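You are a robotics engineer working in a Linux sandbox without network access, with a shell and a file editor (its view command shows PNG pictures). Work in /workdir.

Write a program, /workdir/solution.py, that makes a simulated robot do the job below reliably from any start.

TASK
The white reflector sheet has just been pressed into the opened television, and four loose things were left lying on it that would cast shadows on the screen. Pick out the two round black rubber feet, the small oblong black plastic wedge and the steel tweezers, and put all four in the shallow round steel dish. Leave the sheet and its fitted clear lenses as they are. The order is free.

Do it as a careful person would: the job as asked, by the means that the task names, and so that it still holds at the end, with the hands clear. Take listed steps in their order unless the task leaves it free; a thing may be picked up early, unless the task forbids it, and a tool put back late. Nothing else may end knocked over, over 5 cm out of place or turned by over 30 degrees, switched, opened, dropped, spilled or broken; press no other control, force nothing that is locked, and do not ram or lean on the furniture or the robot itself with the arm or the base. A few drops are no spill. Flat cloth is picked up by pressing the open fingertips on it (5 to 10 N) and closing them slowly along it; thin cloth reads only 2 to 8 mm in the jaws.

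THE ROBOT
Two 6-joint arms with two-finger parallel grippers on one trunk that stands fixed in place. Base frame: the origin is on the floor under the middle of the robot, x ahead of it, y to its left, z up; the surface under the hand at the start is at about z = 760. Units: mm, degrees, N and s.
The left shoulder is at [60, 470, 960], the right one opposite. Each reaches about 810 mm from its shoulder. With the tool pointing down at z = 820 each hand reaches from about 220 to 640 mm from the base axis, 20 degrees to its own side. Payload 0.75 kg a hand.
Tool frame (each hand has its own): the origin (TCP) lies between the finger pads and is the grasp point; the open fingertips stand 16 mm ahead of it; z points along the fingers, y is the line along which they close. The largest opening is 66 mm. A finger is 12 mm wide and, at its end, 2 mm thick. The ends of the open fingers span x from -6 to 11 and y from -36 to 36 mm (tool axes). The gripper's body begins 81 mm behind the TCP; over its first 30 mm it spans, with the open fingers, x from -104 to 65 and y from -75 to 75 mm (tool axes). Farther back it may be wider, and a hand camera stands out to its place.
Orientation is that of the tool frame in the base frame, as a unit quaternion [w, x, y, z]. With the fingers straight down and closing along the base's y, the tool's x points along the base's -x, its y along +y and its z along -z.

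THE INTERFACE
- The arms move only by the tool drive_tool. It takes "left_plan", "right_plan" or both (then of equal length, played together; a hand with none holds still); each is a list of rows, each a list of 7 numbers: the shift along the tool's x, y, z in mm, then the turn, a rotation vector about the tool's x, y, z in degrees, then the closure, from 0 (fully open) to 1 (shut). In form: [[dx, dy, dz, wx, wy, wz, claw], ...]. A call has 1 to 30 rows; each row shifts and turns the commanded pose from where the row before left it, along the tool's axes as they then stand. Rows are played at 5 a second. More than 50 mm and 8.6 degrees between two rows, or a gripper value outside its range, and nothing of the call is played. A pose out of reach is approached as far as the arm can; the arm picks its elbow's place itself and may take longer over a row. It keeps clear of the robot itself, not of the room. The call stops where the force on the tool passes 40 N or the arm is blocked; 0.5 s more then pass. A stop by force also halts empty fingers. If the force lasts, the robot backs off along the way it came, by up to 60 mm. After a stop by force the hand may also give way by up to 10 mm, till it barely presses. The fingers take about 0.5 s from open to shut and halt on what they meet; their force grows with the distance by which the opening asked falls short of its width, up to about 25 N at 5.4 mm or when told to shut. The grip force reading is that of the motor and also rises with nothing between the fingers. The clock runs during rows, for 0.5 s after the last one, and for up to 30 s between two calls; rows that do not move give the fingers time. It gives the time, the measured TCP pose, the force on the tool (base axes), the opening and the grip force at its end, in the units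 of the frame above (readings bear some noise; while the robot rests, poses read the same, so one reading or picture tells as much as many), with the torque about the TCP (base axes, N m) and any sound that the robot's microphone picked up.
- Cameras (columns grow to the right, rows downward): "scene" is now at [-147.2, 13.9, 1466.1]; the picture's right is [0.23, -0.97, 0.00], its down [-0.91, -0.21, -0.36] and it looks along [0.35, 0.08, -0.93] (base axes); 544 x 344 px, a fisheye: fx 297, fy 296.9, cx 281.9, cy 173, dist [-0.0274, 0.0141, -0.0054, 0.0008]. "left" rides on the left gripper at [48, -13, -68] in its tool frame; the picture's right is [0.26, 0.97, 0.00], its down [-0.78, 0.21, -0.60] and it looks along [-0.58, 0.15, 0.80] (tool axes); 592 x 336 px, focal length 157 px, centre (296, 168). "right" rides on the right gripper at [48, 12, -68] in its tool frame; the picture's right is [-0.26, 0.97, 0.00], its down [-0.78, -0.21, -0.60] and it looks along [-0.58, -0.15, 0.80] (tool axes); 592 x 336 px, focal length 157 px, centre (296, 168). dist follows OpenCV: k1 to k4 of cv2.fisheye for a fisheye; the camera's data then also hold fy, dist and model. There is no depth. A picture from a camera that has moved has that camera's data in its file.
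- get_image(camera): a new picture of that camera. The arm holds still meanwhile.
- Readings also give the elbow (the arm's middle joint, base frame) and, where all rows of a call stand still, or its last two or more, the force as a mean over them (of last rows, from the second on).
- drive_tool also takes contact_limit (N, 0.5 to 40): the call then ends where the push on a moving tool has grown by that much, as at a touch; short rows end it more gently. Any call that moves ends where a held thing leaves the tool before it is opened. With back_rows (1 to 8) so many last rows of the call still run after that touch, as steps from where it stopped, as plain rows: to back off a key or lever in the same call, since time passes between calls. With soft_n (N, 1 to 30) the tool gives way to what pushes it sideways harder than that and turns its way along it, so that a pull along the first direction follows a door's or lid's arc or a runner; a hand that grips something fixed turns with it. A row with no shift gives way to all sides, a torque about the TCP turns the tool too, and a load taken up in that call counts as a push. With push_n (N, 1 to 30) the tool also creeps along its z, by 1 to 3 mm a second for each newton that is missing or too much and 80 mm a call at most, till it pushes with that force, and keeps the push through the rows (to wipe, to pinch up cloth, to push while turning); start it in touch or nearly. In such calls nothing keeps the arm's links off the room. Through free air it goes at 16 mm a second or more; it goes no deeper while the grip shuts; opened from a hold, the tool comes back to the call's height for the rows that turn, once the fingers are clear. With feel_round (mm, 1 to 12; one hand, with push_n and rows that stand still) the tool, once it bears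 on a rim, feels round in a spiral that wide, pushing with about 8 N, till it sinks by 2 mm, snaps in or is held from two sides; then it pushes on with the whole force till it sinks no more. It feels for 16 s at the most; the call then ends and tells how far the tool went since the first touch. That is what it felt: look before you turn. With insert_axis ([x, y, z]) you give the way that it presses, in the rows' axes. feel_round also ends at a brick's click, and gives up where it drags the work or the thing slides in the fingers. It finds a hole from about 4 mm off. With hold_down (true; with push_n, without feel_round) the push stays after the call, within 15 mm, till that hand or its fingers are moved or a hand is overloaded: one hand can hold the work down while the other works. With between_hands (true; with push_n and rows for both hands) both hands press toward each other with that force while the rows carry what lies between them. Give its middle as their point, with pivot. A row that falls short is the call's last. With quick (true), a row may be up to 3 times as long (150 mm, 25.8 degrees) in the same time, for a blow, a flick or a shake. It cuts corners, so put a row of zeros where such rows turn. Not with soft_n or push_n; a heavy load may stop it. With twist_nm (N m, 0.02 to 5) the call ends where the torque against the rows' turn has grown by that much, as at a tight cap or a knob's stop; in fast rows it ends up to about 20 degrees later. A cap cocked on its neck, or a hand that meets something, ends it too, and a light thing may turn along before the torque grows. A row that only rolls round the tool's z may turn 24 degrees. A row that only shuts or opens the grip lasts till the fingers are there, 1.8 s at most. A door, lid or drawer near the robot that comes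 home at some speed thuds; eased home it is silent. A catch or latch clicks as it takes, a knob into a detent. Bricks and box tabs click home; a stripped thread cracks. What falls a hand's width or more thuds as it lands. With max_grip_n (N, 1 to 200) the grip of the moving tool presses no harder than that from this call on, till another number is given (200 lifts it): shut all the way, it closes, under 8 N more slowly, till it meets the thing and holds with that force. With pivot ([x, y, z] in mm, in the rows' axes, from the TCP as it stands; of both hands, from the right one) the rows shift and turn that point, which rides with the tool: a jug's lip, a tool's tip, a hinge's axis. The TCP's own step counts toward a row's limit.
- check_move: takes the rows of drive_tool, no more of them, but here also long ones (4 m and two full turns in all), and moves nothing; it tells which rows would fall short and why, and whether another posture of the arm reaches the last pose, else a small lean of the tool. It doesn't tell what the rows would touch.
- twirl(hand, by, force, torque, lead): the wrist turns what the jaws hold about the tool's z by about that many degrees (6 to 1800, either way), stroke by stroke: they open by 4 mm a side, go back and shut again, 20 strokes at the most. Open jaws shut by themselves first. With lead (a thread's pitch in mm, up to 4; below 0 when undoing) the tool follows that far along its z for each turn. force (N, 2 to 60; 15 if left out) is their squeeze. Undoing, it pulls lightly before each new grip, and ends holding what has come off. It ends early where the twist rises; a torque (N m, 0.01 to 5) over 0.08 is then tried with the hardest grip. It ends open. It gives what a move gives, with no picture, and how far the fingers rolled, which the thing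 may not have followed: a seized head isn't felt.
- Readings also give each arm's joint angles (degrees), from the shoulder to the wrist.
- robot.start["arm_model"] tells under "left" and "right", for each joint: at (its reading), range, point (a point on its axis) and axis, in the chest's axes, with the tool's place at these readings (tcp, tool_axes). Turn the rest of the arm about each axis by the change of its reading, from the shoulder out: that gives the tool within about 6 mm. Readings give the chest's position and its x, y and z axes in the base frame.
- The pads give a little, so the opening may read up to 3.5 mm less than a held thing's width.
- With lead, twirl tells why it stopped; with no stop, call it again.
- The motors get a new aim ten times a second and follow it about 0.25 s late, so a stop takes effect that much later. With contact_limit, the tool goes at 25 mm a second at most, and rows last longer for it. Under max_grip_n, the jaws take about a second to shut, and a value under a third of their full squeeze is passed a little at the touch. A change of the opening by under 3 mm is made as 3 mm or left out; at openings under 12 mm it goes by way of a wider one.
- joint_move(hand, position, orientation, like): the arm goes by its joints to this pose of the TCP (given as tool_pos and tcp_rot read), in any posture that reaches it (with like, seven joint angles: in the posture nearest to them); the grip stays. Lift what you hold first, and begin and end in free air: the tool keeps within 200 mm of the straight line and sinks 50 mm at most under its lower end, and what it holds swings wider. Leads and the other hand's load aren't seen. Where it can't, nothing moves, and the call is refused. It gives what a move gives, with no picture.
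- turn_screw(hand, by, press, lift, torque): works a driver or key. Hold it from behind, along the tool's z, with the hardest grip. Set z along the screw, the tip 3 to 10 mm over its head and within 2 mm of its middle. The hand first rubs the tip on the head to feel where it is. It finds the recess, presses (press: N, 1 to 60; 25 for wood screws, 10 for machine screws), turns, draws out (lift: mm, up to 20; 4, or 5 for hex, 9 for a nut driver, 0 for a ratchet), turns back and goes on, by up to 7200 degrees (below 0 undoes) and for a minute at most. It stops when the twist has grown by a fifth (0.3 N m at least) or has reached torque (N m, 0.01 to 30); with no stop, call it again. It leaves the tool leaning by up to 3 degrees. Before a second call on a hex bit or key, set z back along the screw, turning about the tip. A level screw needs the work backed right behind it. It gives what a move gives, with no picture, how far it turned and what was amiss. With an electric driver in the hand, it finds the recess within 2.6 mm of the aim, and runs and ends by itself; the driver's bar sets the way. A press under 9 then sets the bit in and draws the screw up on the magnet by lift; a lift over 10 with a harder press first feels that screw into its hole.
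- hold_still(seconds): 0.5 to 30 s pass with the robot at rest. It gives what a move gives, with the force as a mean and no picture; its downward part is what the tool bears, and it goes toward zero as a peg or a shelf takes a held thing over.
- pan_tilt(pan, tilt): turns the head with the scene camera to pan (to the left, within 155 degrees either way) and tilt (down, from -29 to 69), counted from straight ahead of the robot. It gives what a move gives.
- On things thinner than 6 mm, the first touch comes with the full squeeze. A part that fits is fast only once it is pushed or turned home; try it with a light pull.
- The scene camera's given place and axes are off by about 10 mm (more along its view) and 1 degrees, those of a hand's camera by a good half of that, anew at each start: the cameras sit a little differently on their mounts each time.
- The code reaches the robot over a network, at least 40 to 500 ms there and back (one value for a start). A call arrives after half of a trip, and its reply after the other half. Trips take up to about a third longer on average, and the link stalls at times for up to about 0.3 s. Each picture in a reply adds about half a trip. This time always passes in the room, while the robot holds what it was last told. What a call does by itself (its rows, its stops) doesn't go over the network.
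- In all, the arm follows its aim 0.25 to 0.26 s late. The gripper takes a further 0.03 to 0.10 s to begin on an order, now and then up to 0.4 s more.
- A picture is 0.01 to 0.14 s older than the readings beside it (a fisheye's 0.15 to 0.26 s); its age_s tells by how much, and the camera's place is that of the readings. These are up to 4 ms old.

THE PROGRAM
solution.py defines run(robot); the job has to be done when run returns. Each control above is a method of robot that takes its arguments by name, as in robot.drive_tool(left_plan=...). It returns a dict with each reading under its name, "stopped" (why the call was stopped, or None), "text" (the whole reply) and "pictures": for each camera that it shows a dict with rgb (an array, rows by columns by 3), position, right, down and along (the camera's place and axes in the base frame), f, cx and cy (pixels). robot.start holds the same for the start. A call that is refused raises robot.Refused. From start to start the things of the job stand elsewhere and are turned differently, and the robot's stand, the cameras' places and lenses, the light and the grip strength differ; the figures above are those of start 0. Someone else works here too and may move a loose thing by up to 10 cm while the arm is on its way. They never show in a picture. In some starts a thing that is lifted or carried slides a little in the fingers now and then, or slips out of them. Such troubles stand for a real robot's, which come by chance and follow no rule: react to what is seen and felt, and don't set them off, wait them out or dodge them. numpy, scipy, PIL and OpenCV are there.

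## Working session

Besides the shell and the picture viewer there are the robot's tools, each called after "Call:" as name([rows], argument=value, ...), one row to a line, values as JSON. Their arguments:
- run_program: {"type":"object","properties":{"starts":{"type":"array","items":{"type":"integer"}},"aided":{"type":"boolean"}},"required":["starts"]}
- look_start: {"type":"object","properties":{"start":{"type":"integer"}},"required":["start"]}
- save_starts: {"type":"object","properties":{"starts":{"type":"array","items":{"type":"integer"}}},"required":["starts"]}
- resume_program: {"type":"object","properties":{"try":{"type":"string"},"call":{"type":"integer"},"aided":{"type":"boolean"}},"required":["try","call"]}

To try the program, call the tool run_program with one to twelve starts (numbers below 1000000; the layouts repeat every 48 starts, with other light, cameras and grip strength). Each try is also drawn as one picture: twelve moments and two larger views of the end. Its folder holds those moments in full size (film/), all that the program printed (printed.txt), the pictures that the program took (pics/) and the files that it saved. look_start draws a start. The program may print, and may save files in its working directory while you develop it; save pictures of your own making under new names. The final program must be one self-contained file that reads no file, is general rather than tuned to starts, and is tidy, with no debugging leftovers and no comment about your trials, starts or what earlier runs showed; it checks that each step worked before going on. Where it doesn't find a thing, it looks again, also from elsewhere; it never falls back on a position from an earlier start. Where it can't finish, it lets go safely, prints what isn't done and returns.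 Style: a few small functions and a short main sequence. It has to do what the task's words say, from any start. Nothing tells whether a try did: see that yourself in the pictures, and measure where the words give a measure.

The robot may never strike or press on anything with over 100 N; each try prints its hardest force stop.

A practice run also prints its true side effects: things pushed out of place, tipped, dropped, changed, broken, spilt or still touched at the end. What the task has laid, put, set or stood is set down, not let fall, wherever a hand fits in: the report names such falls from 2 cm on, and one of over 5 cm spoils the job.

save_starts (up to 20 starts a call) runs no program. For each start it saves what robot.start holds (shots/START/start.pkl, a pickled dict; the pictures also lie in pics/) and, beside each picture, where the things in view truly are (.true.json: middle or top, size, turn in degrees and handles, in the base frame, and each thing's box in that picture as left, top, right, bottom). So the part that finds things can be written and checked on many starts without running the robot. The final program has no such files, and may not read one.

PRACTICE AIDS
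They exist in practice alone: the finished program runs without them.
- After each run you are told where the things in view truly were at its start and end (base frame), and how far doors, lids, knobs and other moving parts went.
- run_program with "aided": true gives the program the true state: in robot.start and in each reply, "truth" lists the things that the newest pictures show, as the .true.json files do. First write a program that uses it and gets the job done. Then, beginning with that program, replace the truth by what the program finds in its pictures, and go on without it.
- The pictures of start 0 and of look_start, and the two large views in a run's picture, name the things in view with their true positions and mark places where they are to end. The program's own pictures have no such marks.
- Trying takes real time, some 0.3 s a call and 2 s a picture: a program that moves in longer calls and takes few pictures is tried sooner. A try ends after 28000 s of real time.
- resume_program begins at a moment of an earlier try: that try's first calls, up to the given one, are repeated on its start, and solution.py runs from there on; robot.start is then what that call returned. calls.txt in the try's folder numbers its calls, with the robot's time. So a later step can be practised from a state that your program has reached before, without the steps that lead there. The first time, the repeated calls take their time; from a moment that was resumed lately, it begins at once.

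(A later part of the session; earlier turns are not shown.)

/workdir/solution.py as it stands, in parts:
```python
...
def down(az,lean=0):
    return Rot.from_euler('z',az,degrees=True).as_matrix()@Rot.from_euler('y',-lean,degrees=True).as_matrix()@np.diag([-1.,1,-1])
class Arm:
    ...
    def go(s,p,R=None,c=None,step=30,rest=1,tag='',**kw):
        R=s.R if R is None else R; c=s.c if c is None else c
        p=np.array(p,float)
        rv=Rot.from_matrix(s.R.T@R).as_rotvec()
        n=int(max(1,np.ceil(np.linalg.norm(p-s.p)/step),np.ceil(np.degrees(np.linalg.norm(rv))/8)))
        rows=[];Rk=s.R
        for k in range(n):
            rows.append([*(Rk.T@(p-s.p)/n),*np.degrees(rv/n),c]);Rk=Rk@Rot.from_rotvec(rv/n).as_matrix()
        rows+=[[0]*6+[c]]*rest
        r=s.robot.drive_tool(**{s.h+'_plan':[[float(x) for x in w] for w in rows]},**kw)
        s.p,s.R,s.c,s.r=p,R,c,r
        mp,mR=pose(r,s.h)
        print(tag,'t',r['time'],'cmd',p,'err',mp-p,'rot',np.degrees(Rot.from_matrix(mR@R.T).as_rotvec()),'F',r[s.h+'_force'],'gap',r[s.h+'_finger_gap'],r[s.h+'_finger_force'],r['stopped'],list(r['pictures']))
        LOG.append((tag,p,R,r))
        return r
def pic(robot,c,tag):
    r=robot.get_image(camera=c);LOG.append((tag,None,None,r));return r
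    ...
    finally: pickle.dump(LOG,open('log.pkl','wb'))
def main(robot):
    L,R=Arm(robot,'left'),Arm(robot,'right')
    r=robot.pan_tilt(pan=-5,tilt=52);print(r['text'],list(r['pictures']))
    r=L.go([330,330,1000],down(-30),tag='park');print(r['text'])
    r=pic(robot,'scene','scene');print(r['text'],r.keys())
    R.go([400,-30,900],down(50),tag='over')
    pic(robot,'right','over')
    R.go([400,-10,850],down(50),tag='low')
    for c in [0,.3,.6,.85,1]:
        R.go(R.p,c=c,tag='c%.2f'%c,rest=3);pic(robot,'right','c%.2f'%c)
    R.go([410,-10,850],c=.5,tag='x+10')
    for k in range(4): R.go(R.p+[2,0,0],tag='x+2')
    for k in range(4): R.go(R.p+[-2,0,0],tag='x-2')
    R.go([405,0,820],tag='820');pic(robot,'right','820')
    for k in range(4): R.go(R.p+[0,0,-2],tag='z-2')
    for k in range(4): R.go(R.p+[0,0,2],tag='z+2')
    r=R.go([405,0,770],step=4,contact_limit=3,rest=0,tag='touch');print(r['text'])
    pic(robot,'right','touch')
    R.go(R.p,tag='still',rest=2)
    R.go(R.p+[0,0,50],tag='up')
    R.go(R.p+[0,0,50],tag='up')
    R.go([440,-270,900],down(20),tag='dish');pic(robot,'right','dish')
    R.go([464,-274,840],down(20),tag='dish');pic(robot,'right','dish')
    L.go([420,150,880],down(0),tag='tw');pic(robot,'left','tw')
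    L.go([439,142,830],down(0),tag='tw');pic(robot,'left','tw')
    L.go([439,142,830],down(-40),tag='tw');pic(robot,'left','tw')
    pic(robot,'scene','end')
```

View /workdir/runs/003_start0/film.png

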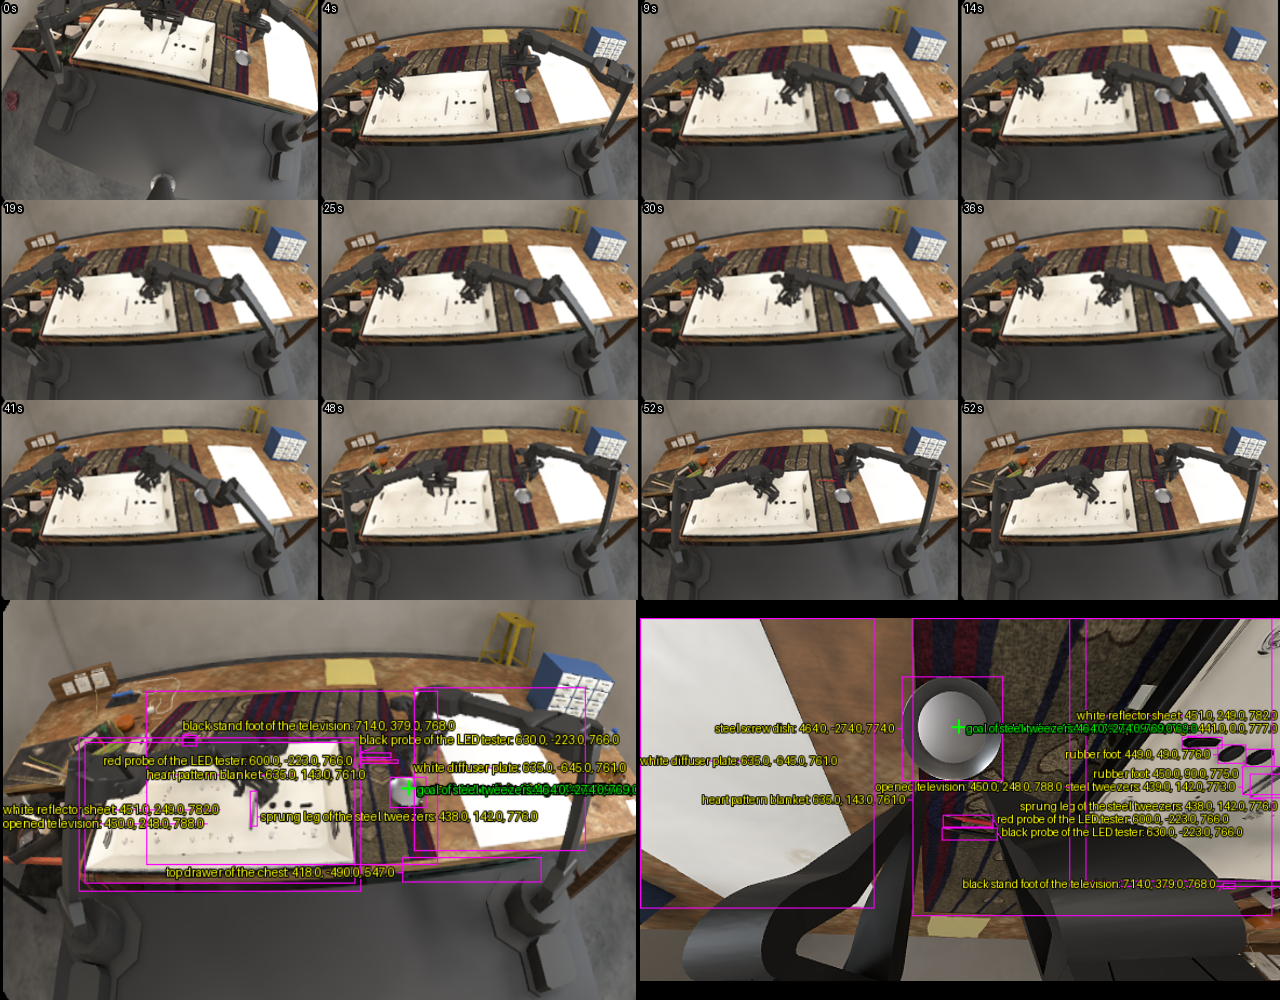

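```bash
cd /workdir && cat > dev/montage.py <<'E'
import sys,cv2,numpy as np
out,cols,scale=sys.argv[1],int(sys.argv[2]),float(sys.argv[3])
ims=[]
for f in sys.argv[4:]:
    im=cv2.imread(f); o=np.zeros((344,592,3),np.uint8); im=im[:344,:592]; o[:im.shape[0],:im.shape[1]]=im
    o=cv2.resize(o,None,fx=scale,fy=scale,interpolation=cv2.INTER_CUBIC)
    cv2.putText(o,f.split('/')[-1],(3,14),0,0.5,(0,255,0),1);ims.append(o)
while len(ims)%cols: ims.append(np.zeros_like(ims[0]))
cv2.imwrite(out,np.vstack([np.hstack(ims[i:i+cols]) for i in range(0,len(ims),cols)]))
E
P=runs/003_start0/pics; python3 dev/montage.py dev/m.png 3 1 $P/005_right.png $P/009_right.png $P/011_right.png $P/013_right.png $P/016_right.png $P/018_right.png $P/031_right.png $P/049_right.png $P/051_right.png $P/054_left.png $P/056_left.png $P/058_left.png
cat > dev/kin.py <<'E'
import numpy as np
from scipy.spatial.transform import Rotation as Rot
from scipy.optimize import least_squares
def fk(m,q):
    p=np.array(m['tcp'],float);R=np.array(m['tool_axes']).T
    for i in range(6,-1,-1):
        a=np.array(m['axis'][i],float)
        if not a.any(): continue
        r=Rot.from_rotvec(a/np.linalg.norm(a)*np.radians(q[i]-m['at'][i])).as_matrix();c=np.array(m['point'][i])
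        p=c+r@(p-c);R=r@R
    return p+[0,0,960],R
def ik(m,p,R,q0):
    def f(x):
        pp,RR=fk(m,np.insert(x,2,0));return np.r_[pp-p,200*Rot.from_matrix(RR@R.T).as_rotvec()]
    return np.insert(least_squares(f,np.delete(q0,2)).x,2,0)
E
cat > dev/j.py <<'E'
import sys,pickle,numpy as np
sys.path.insert(0,'dev');from kin import *
np.set_printoptions(precision=1,suppress=True,linewidth=200)
L=pickle.load(open('runs/003_start0/log.pkl','rb'));M=pickle.load(open('shots/0/start.pkl','rb'))['arm_model']
for tag,p,R,r in L:
    if p is None or tag in('park','tw'): continue
    if tag=='touch':break
    q=np.array(r['right_joint angles']);qc=ik(M['right'],p,R,q)
    print(f'{tag:6}',np.delete(qc,2),np.delete(q-qc,2),fk(M['right'],q)[0]-r['right_tool_pos'],r['right_force'])
E
python3 dev/j.py
```

```text
over   [52.3 46.  48.9  0.  85.1  2.3] [-0.  -0.8  0.8 -0.2 -0.2  0.4] [ 0.3 -0.1  0.5] [-15.5, -21.4, -3.0]
low    [53.5 52.9 45.5  0.  81.7  3.5] [-0.1 -0.7  0.7 -0.2  0.1 -0.1] [-0.5  0.1 -0.5] [-15.4, -21.6, 0.7]
c0.00  [53.5 52.9 45.5  0.  81.7  3.5] [-0.1 -0.7  0.6 -0.2  0.  -0.1] [ 0.   0.4 -0.1] [-13.8, -19.2, 0.9]
c0.30  [53.5 52.9 45.5  0.  81.7  3.5] [-0.1 -0.5  0.4 -0.2  0.  -0.1] [-0.   0.2 -0.3] [-13.9, -18.6, 0.2]
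c0.60  [53.5 52.9 45.5  0.  81.7  3.5] [-0.1 -0.5  0.3 -0.2  0.  -0.1] [0.2 0.2 0.1] [-12.0, -17.7, 0.6]
c0.85  [53.5 52.9 45.5  0.  81.7  3.5] [-0.1 -0.5  0.3 -0.2  0.  -0.1] [-0.1 -0.1  0.3] [-12.7, -17.8, -1.2]
c1.00  [53.5 52.9 45.5  0.  81.7  3.5] [-0.1 -0.4  0.3 -0.2  0.  -0.1] [-0.2 -0.2 -0.4] [-0.8, -0.9, 2.9]
x+10   [52.7 55.  41.4  0.  83.6  2.7] [ 0.1 -0.9  1.4 -0.2 -0.6  0.1] [-0.1 -0.1 -0.4] [-17.8, -24.2, -0.7]
x+2    [52.6 55.5 40.5  0.  84.1  2.5] [ 0.1 -0.6  0.8 -0.2 -0.4  0.2] [-0.1  0.1 -0.2] [-18.8, -23.5, -1.6]
x+2    [52.4 55.9 39.6  0.  84.5  2.4] [ 0.1 -0.2  0.1 -0.2 -0.1  0.1] [ 0.3 -0.1 -0.3] [-19.6, -25.3, -2.2]
x+2    [52.3 56.4 38.7  0.  85.   2.2] [ 0.1 -0.5  0.6 -0.2 -0.4  0.2] [ 0.1  0.3 -0. ] [-20.0, -24.3, 0.1]
x+2    [52.1 56.9 37.7  0.  85.4  2.1] [ 0.1 -0.2  0.1 -0.2 -0.1  0.1] [ 0.3 -0.2 -0. ] [-19.7, -24.3, -2.1]
x-2    [52.3 56.4 38.7  0.  85.   2.2] [-0.1  0.3 -0.8 -0.2  0.3 -0. ] [ 0.  -0.4 -0.4] [5.4, 7.4, 3.0]
x-2    [52.4 55.9 39.6  0.  84.5  2.4] [-0.1  0.7 -0.7 -0.2  0.4 -0.2] [-0.2  0.3  0.4] [10.2, 12.2, 2.8]
x-2    [52.6 55.5 40.5  0.  84.1  2.5] [-0.3  1.1 -0.3 -0.2  0.1 -0.3] [ 0.2 -0.2  0. ] [14.6, 18.3, -0.2]
x-2    [52.7 55.  41.4  0.  83.6  2.7] [-0.1  1.6 -0.4 -0.2  0.2 -0.3] [-0.1  0.2 -0.4] [17.7, 20.8, -0.8]
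820    [53.7 58.4 40.6  0.  81.1  3.7] [-0.2 -0.1 -0.4 -0.2  0.6 -0.3] [ 0.1  0.2 -0.3] [-15.6, -22.8, 1.6]
z-2    [53.7 58.5 40.7  0.  80.8  3.7] [-0.1  0.1 -0.6 -0.2  0.6 -0.2] [-0.2 -0.  -0.5] [-6.6, -10.6, 2.9]
z-2    [53.7 58.6 40.9  0.  80.5  3.7] [-0.1 -0.  -0.8 -0.2  0.5 -0.2] [-0.1 -0.1 -0.4] [4.2, 5.3, 5.0]
z-2    [53.7 58.8 41.   0.  80.3  3.7] [-0.1 -0.2 -0.8 -0.2  0.4 -0.2] [ 0.1 -0.3 -0.4] [2.6, 2.3, 4.7]
z-2    [53.7 58.9 41.1  0.  80.   3.7] [-0.1 -0.3 -0.7 -0.2  0.4 -0.2] [ 0.1 -0.1 -0.4] [2.6, 3.7, 5.0]
z+2    [53.7 58.8 41.   0.  80.3  3.7] [-0.1 -0.2 -0.6 -0.2  0.1 -0.2] [ 0.2 -0.  -0.1] [-1.7, -3.6, 2.5]
z+2    [53.7 58.6 40.9  0.  80.5  3.7] [-0.1 -0.  -0.5 -0.2 -0.1 -0.2] [ 0.4 -0.   0.4] [-1.3, -3.7, 1.5]
z+2    [53.7 58.5 40.7  0.  80.8  3.7] [-0.1  0.2 -0.3 -0.2 -0.1 -0.2] [ 0.4 -0.2 -0.4] [0.7, -0.8, 0.9]
z+2    [53.7 58.4 40.6  0.  81.1  3.7] [-0.1  0.3 -0.7 -0.2  0.4 -0.2] [ 0.3 -0.2  0.2] [-16.2, -22.2, -1.0]
```

View /workdir/dev/m.png

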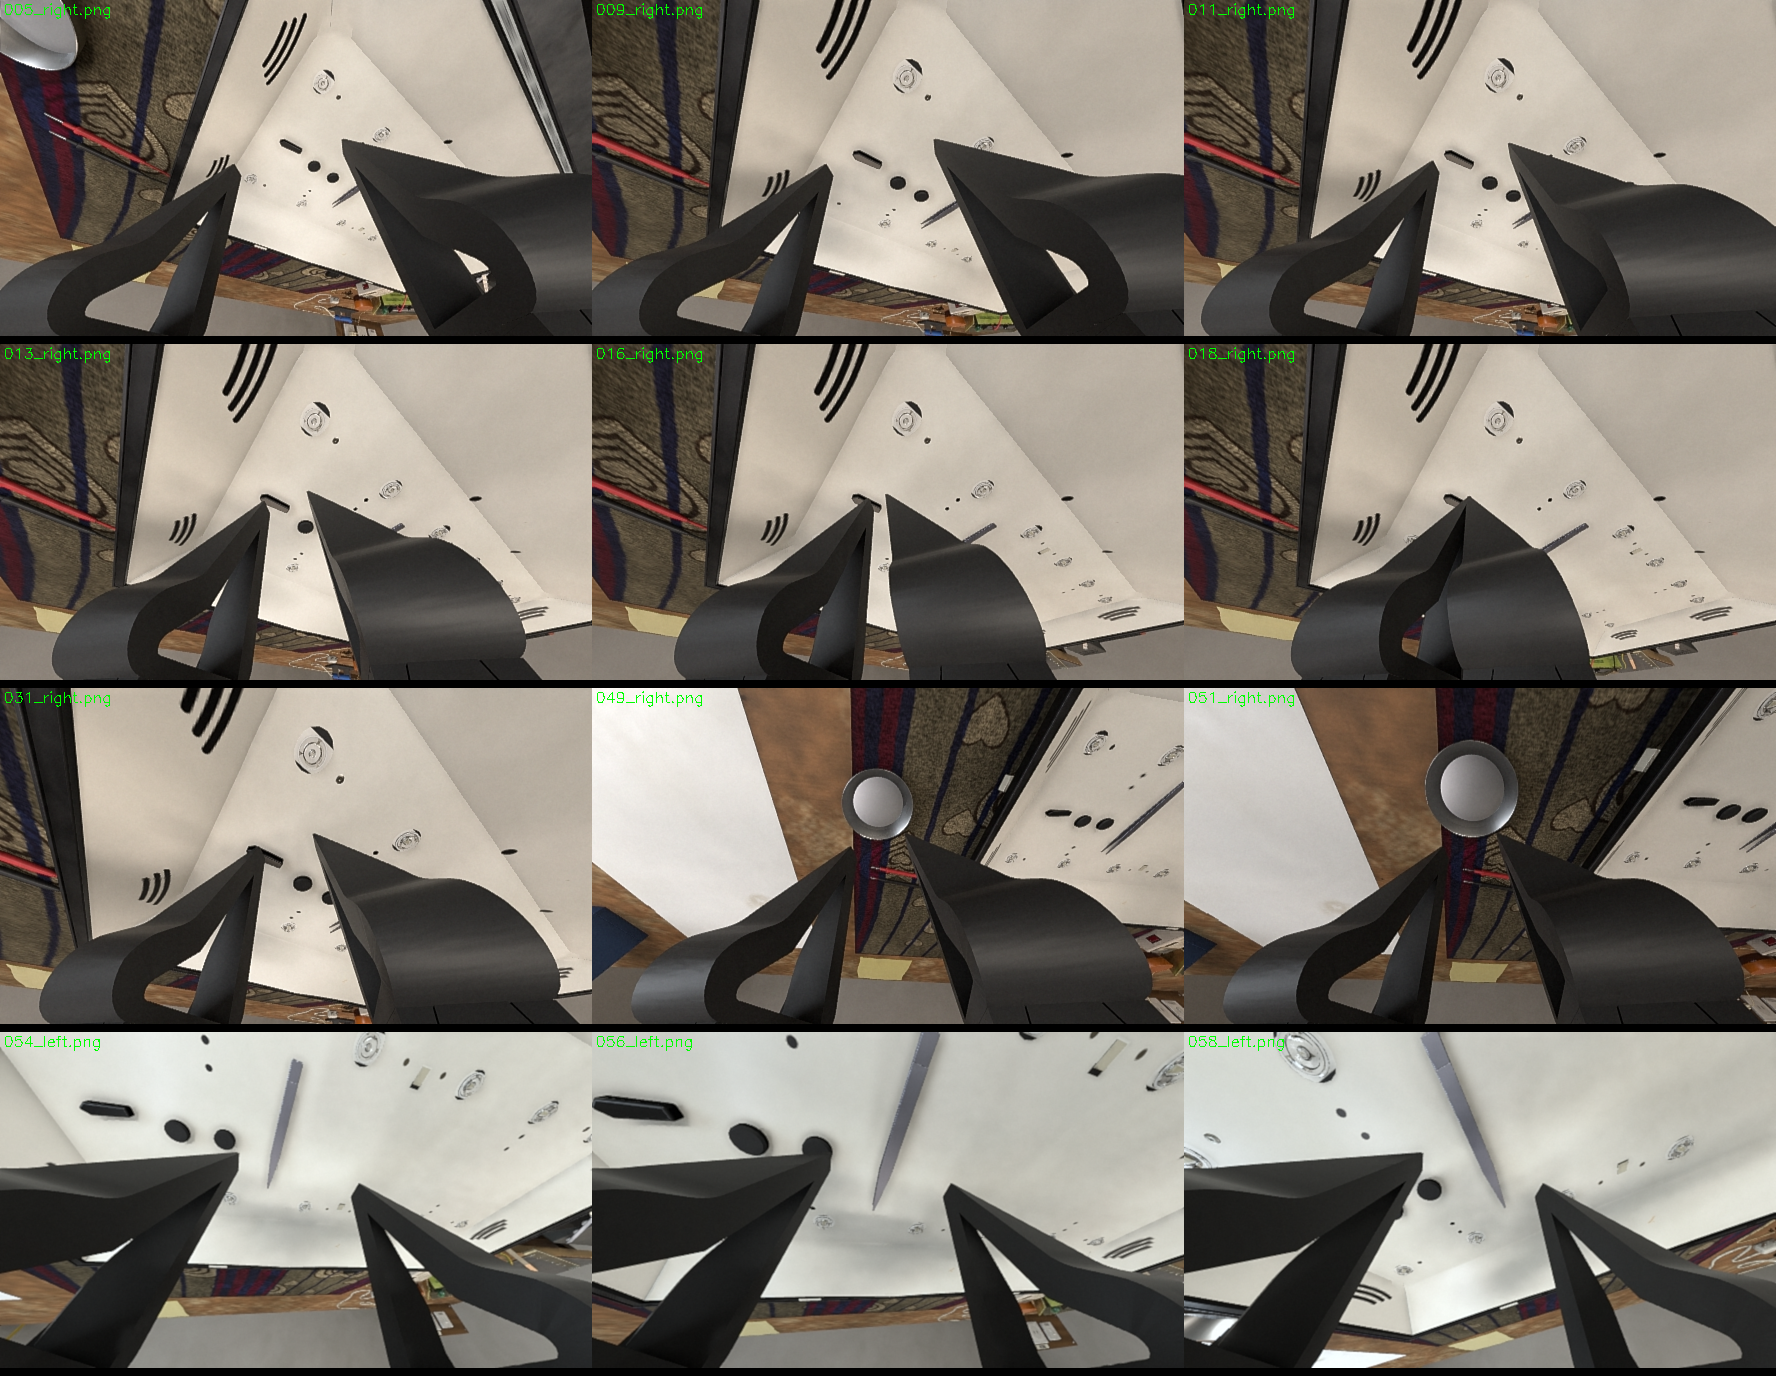

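```bash
cd /workdir && cat > dev/common.py <<'E'
import json,numpy as np,cv2,pickle
from scipy.spatial.transform import Rotation as Rot
np.set_printoptions(precision=1,suppress=True,linewidth=200)
def load(path):
    c=json.load(open(path+'.json'));c={k:(np.array(v) if isinstance(v,list) else v) for k,v in c.items()}
    c['rgb']=cv2.imread(path+'.png')[...,::-1].copy();return c
def axes(c): return np.array([c['right'],c['down'],c['along']]).T
def project(c,P,R=None,t=None):
    R=axes(c) if R is None else R;t=c['position'] if t is None else t
    X=(P-t)@R
    if c.get('model')=='fisheye':
        r=np.hypot(X[...,0],X[...,1]);th=np.arctan2(r,X[...,2]);k=c['dist']
        d=th*(1+k[0]*th**2+k[1]*th**4+k[2]*th**6+k[3]*th**8)/np.maximum(r,1e-9)
        return np.stack([c['f']*X[...,0]*d+c['cx'],c['fy']*X[...,1]*d+c['cy']],-1)
    z=np.maximum(X[...,2],1e-6)
    return np.stack([c['f']*X[...,0]/z+c['cx'],c['f']*X[...,1]/z+c['cy']],-1)
def top(c,x0,x1,y0,y1,z,s=1,R=None,t=None):
    X,Y=np.meshgrid(np.arange(x1,x0,-s),np.arange(y1,y0,-s),indexing='ij')
    uv=project(c,np.stack([X,Y,0*X+z],-1),R,t).astype(np.float32)
    return cv2.remap(c['rgb'],uv[...,0]-.5,uv[...,1]-.5,cv2.INTER_CUBIC)
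E
cat > dev/t.py <<'E'
import sys;sys.path.insert(0,'dev');from common import *
P='runs/003_start0/pics/'
ims=[]
for n in ['003_scene','005_right','009_right','031_right','000_left','054_left','056_left','058_left','000_right']:
    c=load(P+n);im=top(c,240,660,-120,400,772).copy()
    for x,y in [(441,0),(449,49),(450,90),(376.6,146.4),(501.3,137.6)]:
        cv2.drawMarker(im,(int(400-y),int(660-x)),(255,0,0),0,8)
    cv2.putText(im,n,(3,14),0,.5,(0,255,0));ims.append(im)
cv2.imwrite('dev/m.png',np.vstack([np.hstack(ims[i:i+3]) for i in (0,3,6)])[...,::-1])
E
python3 dev/t.py
```

```text
(no output)
```

View /workdir/dev/m.png

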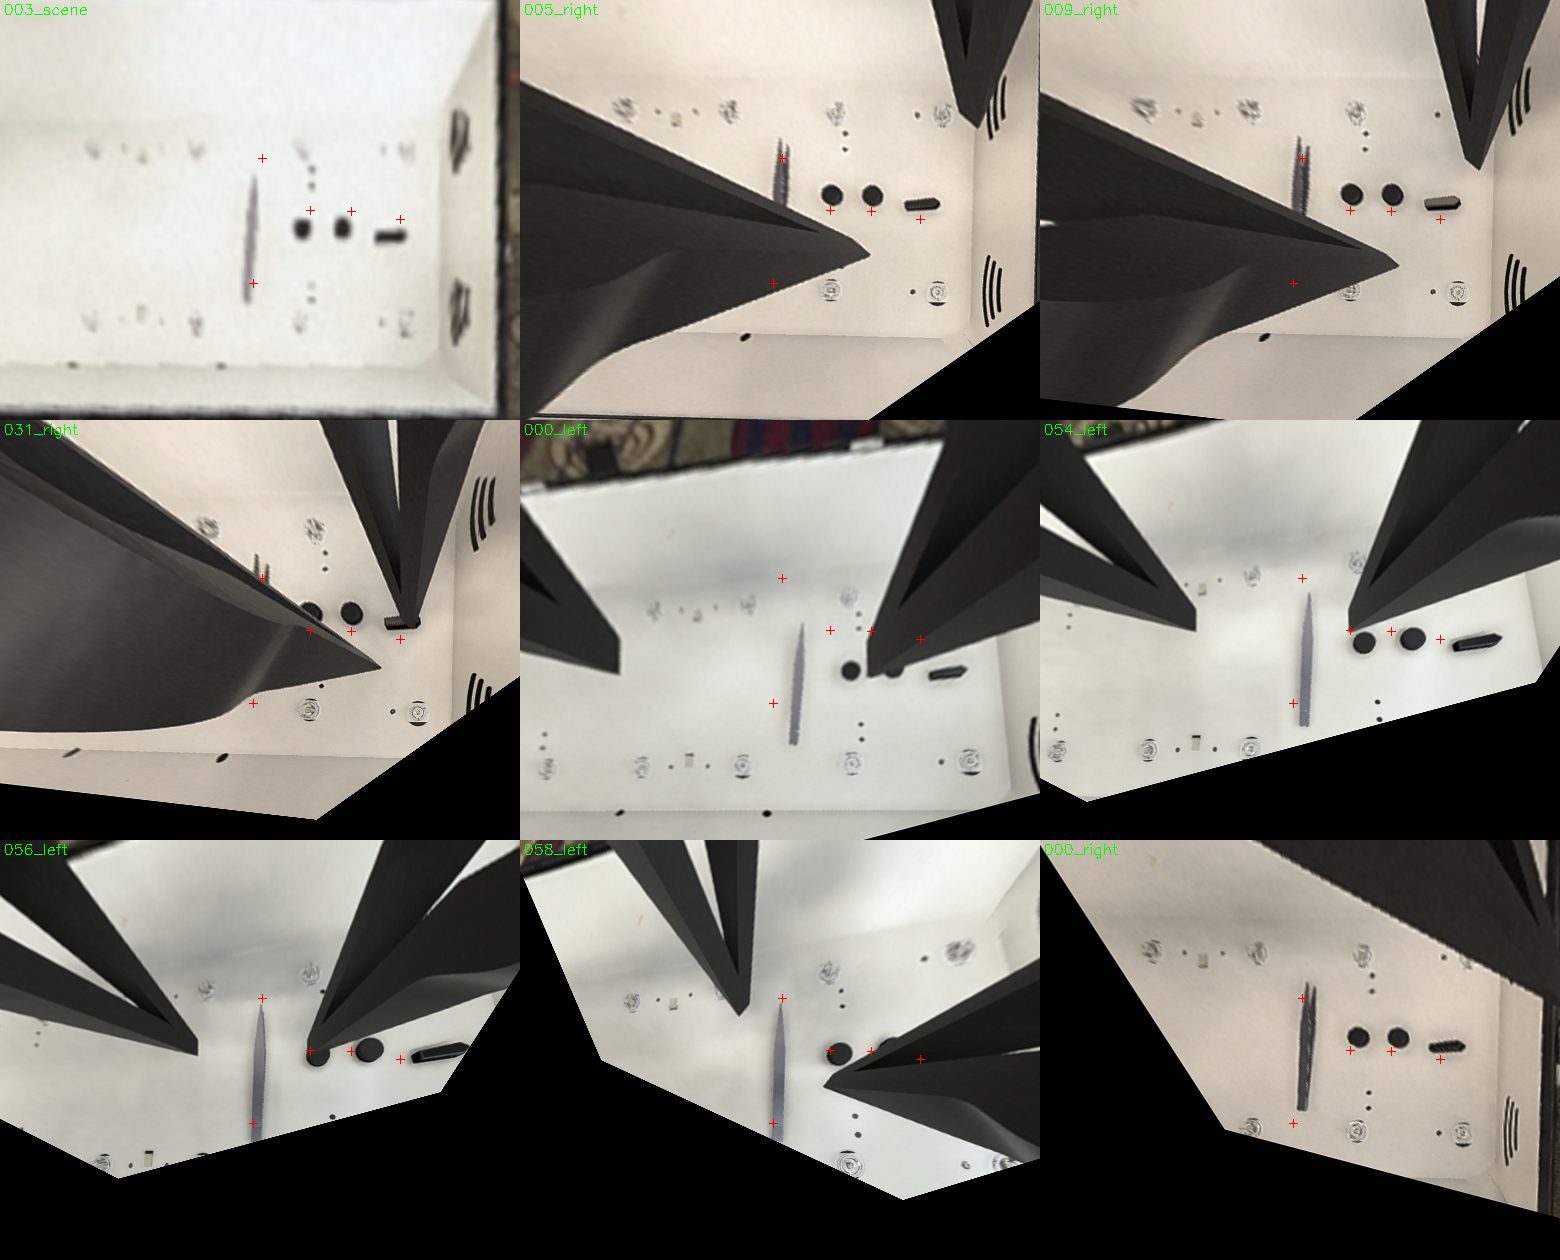

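```bash
cd /workdir && cat > dev/t.py <<'E'
import sys;sys.path.insert(0,'dev');from common import *
P='runs/003_start0/pics/'
ims=[]
for n in ['009_right','011_right','013_right','016_right','018_right','054_left']:
    c=load(P+n);im=c['rgb'][125:205,215:385]
    im=cv2.resize(im,None,fx=5,fy=5,interpolation=cv2.INTER_NEAREST);im=(255*(im/255.)**.6).astype(np.uint8)
    cv2.putText(im,n,(3,14),0,.5,(0,255,0));ims.append(im)
cv2.imwrite('dev/m.png',np.vstack([np.hstack(ims[i:i+2]) for i in (0,2,4)])[...,::-1])
E
python3 dev/t.py
```

```text
(no output)
```

View /workdir/dev/m.png

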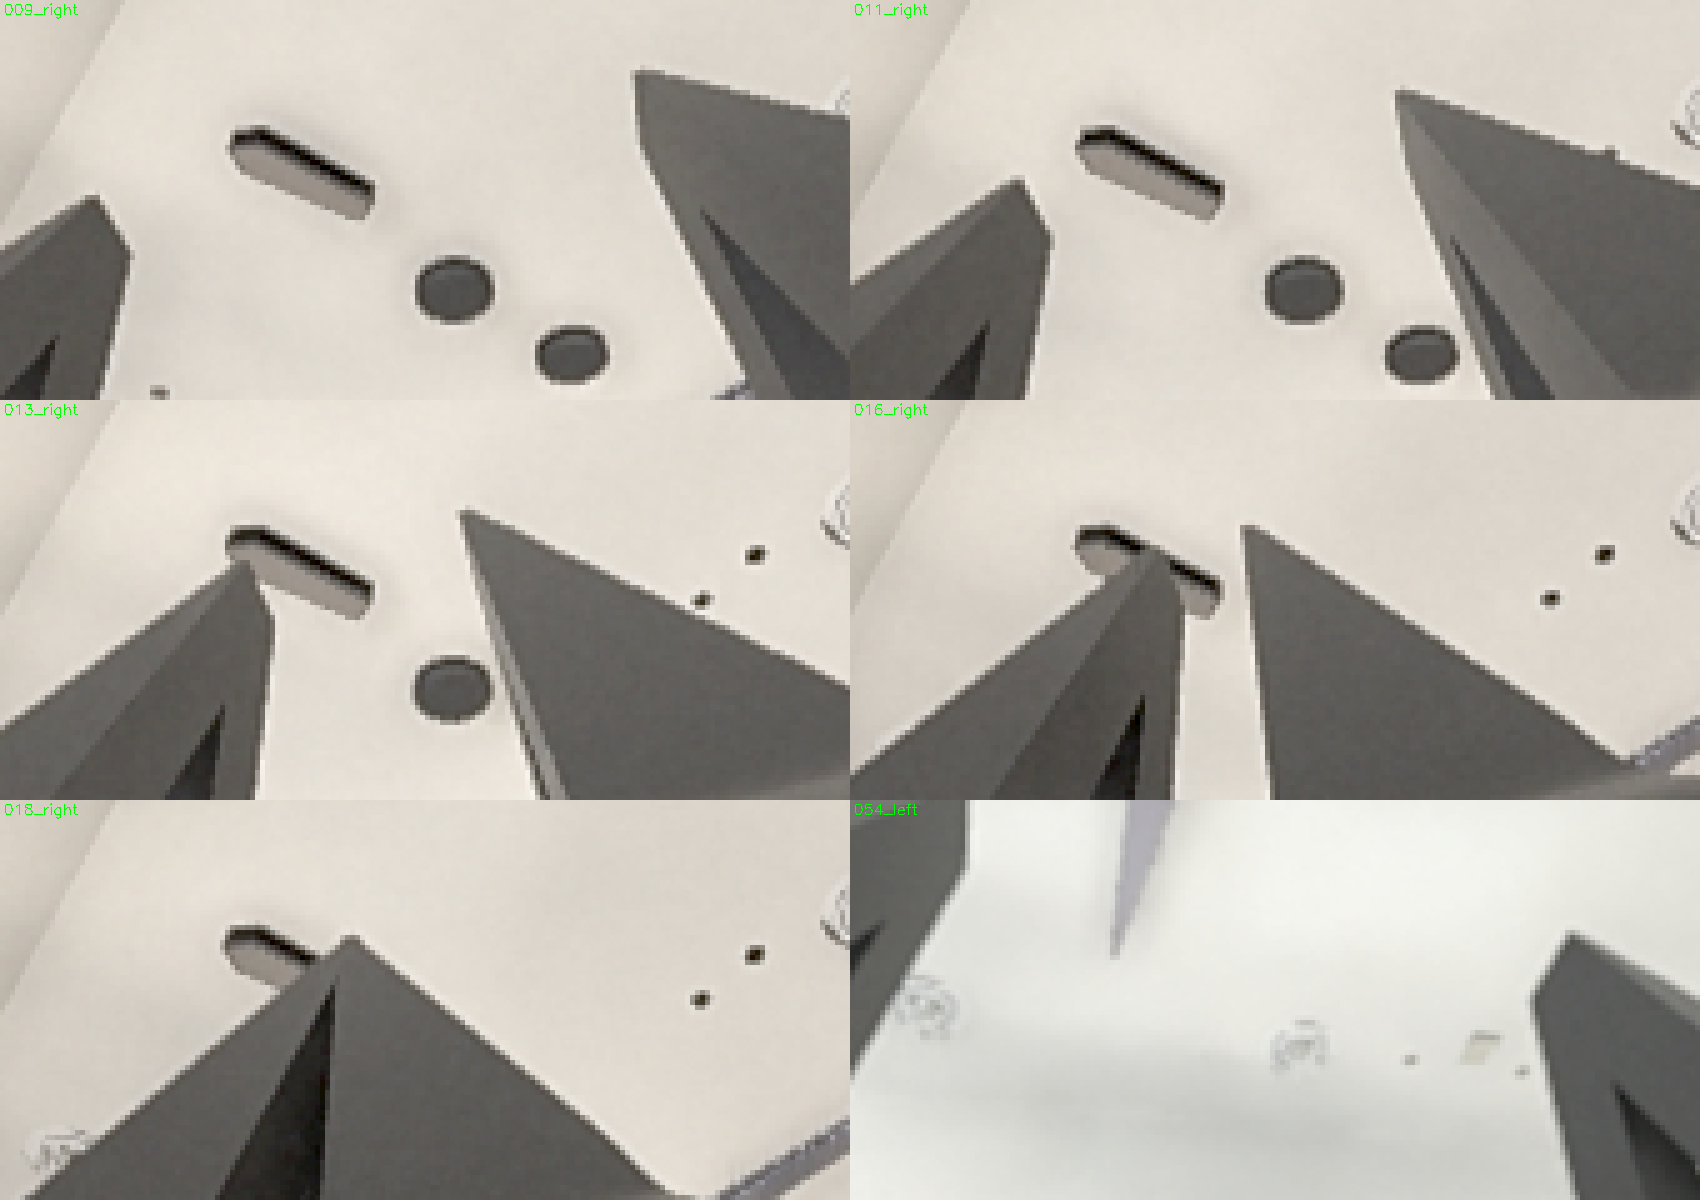

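```bash
cd /workdir && cat >> dev/common.py <<'E'
from scipy import ndimage as ndi
from scipy.optimize import least_squares
def rays(c,uv,R=None):
    R=axes(c) if R is None else R
    uv=np.atleast_2d(uv)
    return np.c_[(uv[:,0]-c['cx'])/c['f'],(uv[:,1]-c['cy'])/c['f'],np.ones(len(uv))]@R.T
def hit(c,uv,z,R=None,t=None):
    t=c['position'] if t is None else t
    d=rays(c,uv,R);return t+d*((z-t[2])/d[:,2])[:,None]
def dots(c):
    g=c['rgb'].astype(np.float32).mean(2)
    bg=cv2.morphologyEx(cv2.GaussianBlur(g,(0,0),.7),cv2.MORPH_CLOSE,np.ones((15,15),np.uint8))
    d=1-g/np.maximum(bg,1)
    lab,n=ndi.label((d>.22)&(bg>110),np.ones((3,3)))
    out=[]
    for i,s in enumerate(ndi.find_objects(lab)):
        y0,y1,x0,x1=s[0].start-3,s[0].stop+3,s[1].start-3,s[1].stop+3
        if min(y0,x0)<0 or y1>g.shape[0] or x1>g.shape[1] or max(y1-y0,x1-x0)>22: continue
        w=d[y0:y1,x0:x1];m=ndi.binary_dilation(lab[y0:y1,x0:x1]==i+1,iterations=2)
        if (w[~m]>.13).any() or (bg[y0:y1,x0:x1]<110).any(): continue
        cy,cx=ndi.center_of_mass(np.clip(w-.05,0,1)*m);out.append((x0+cx+.5,y0+cy+.5))
    return np.array(out).reshape(-1,2)
def tips(c):
    g=c['rgb'].astype(np.float32).mean(2)[110:230,190:400]
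    G=cv2.resize(g,None,fx=4,fy=4,interpolation=cv2.INTER_CUBIC)
    lab,n=ndi.label(G<(np.percentile(g,85)+np.percentile(g,10))/2)
    out=[]
    for seed,dirn in (((-1,0),(.4,-1)),((-1,-1),(-.4,-1))):
        half=lab[-1,:420] if seed[1]==0 else lab[-1,420:]
        k=np.bincount(half[half>0]).argmax();yy,xx=np.nonzero(lab==k)
        j=np.argmax(xx*dirn[0]+yy*dirn[1]);out.append((190+(xx[j]+.5)/4,110+(yy[j]+.5)/4))
    return np.array(out)
E
cat > dev/t.py <<'E'
import sys;sys.path.insert(0,'dev');from common import *
P='runs/003_start0/pics/'
ims=[]
for n in ['005_right','009_right','018_right','031_right','000_left','054_left','056_left','058_left','000_right']:
    c=load(P+n);D=dots(c);im=c['rgb'].copy()
    for p in D: cv2.circle(im,(int(p[0]),int(p[1])),6,(255,0,0))
    T=tips(c)
    for p in T: cv2.circle(im,(int(p[0]),int(p[1])),6,(0,255,0))
    print(n,T.ravel(),hit(c,D,772)[:,:2].round().tolist())
    cv2.putText(im,n,(3,14),0,.5,(0,255,0));ims.append(im)
cv2.imwrite('dev/m.png',np.vstack([np.hstack(ims[i:i+3]) for i in (0,3,6)])[...,::-1])
E
python3 dev/t.py
```

```text
005_right [228.9 154.9 342.9 139.1] [[369.0, 8.0], [323.0, 175.0], [464.0, 48.0], [465.0, 88.0], [545.0, 3.0], [511.0, 75.0], [527.0, 75.0], [549.0, 225.0]]
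009_right [234.4 164.1 342.4 139.4] [[369.0, 8.0], [323.0, 176.0], [465.0, 48.0], [466.0, 88.0], [546.0, 3.0], [511.0, 75.0], [527.0, 75.0], [548.0, 224.0], [549.0, 262.0], [1194.0, -150.0]]
018_right [399.9 180.1 261.6 150.4] [[369.0, 8.0], [323.0, 176.0], [394.0, 79.0], [409.0, 78.0], [374.0, 231.0], [328.0, 326.0], [374.0, 269.0], [378.0, 409.0], [401.0, 410.0], [416.0, 409.0], [516.0, 404.0], [531.0, 404.0]]
031_right [258.6 158.4 313.9 145.6] [[369.0, 8.0], [328.0, 329.0], [511.0, 75.0], [528.0, 75.0]]
000_left [359.9 151.6 190.1 123.9] [[267.0, 153.0], [318.0, -21.0], [306.0, 68.0], [267.0, 301.0], [341.0, 59.0], [314.0, 213.0], [356.0, 59.0], [313.0, 249.0], [310.0, 441.0], [332.0, 378.0], [346.0, 376.0], [452.0, 62.0], [466.0, 62.0]]Traceback (most recent call last):
  File "/workdir/dev/t.py", line 7, in <module>
    T=tips(c)
  File "/workdir/dev/common.py", line 50, in tips
    k=np.bincount(half[half>0]).argmax();yy,xx=np.nonzero(lab==k)
ValueError: attempt to get argmax of an empty sequence
```

View /workdir/dev/m.png

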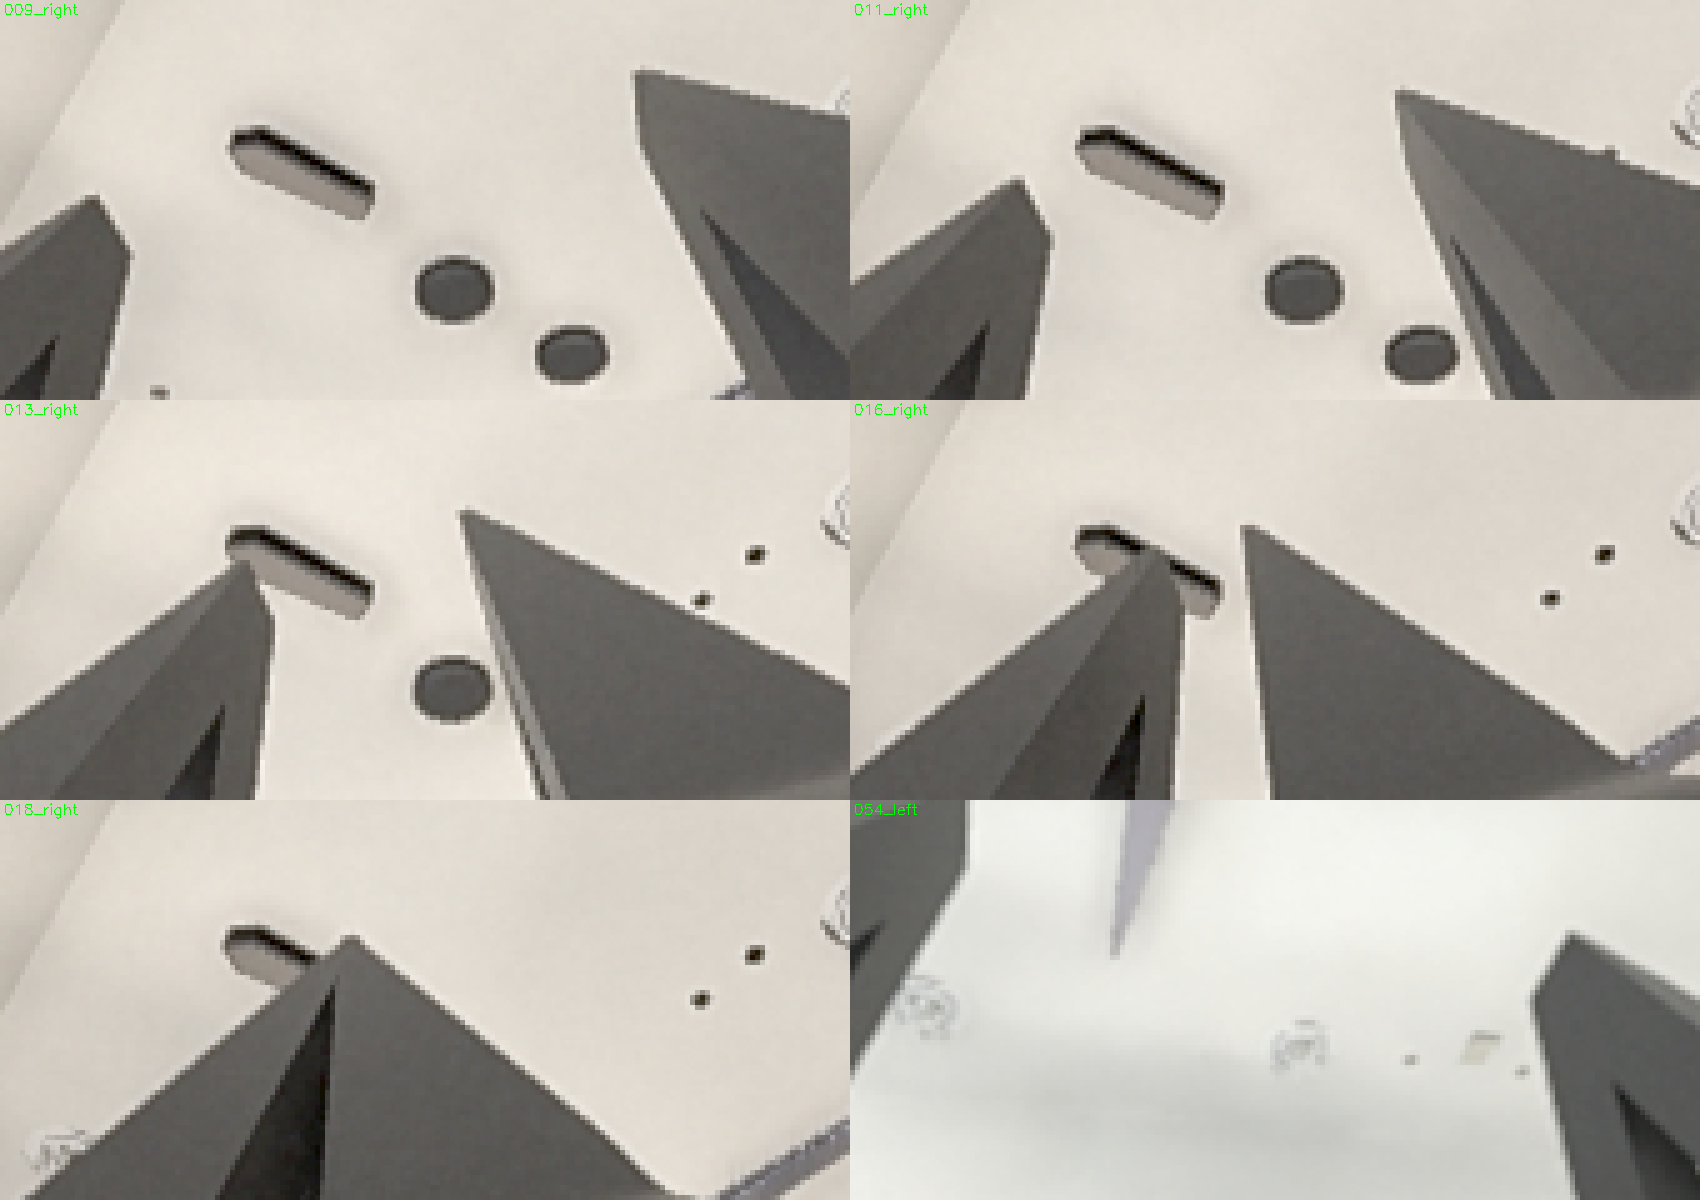

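```bash
cd /workdir && python3 - <<'E'
s=open('solution.py').read()
s=s[:s.index('def main(robot)')]
s=s.replace("        print(tag,","        if s.v: print(tag,").replace("s.c=0\n","s.c=0;s.v=0\n",1)
open('dev/explore_base.py','w').write(s)
s+='''
SH={'left':np.array([60,470.]),'right':np.array([60,-470.])}
def azim(h,p):
    d=np.array(p[:2])-SH[h];return np.degrees(np.arctan2(d[1],d[0])),np.hypot(*d)
def main(robot):
    L,R=Arm(robot,'left'),Arm(robot,'right')
    tv=[t for t in robot.start['truth'] if t['name']=='opened television'][0]['centre'];x0,y0=tv[:2];print(tv)
    robot.pan_tilt(pan=-5,tilt=55)
    L.go([300,380,1000],down(-30),tag='park');R.go([330,-330,1000],down(20),tag='park')
    pic(robot,'scene','scene')
    for A,spot in ((R,[x0-45,y0-235]),(L,[x0-30,y0-50])):
        h=A.h;az,d=azim(h,spot);lean=np.degrees(np.arcsin(max(0,d-565)/200));print(h,az,d,lean)
        u=np.array([np.cos(np.radians(az)),np.sin(np.radians(az))]);v=np.array([-u[1],u[0]])
        for off,z,da,dl in (((-30,0),930,0,0),((-30,0),880,0,0),((-30,40),880,0,0),((-30,-40),880,0,0),((-70,0),880,0,0),((-30,0),880,-40,0),((-30,0),880,40,0),((0,0),880,0,12),((0,0),850,0,0),((0,0),820,0,0)):
            A.go([*(spot+off[0]*u+off[1]*v),z],down(az+da,lean+dl),tag='grid',rest=2);pic(robot,h,'grid')
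        A.go(A.p,c=.5)
        A.v=1
        for z in range(808,771,-4):
            A.go([*spot,z],tag='down');pic(robot,h,'down')
        A.go(A.p,c=.75,tag='close',rest=3);pic(robot,h,'close')
        for z in range(776,817,8):
            A.go([*spot,z],tag='up');pic(robot,h,'up')
        A.v=0
        A.go([*spot,900],tag='up',c=0)
        A.go([330,380 if h=='left' else -330,1000],down(0),tag='park')
    pic(robot,'scene','end')
'''
open('solution.py','w').write(s)
E
```

```text
(no output)
```

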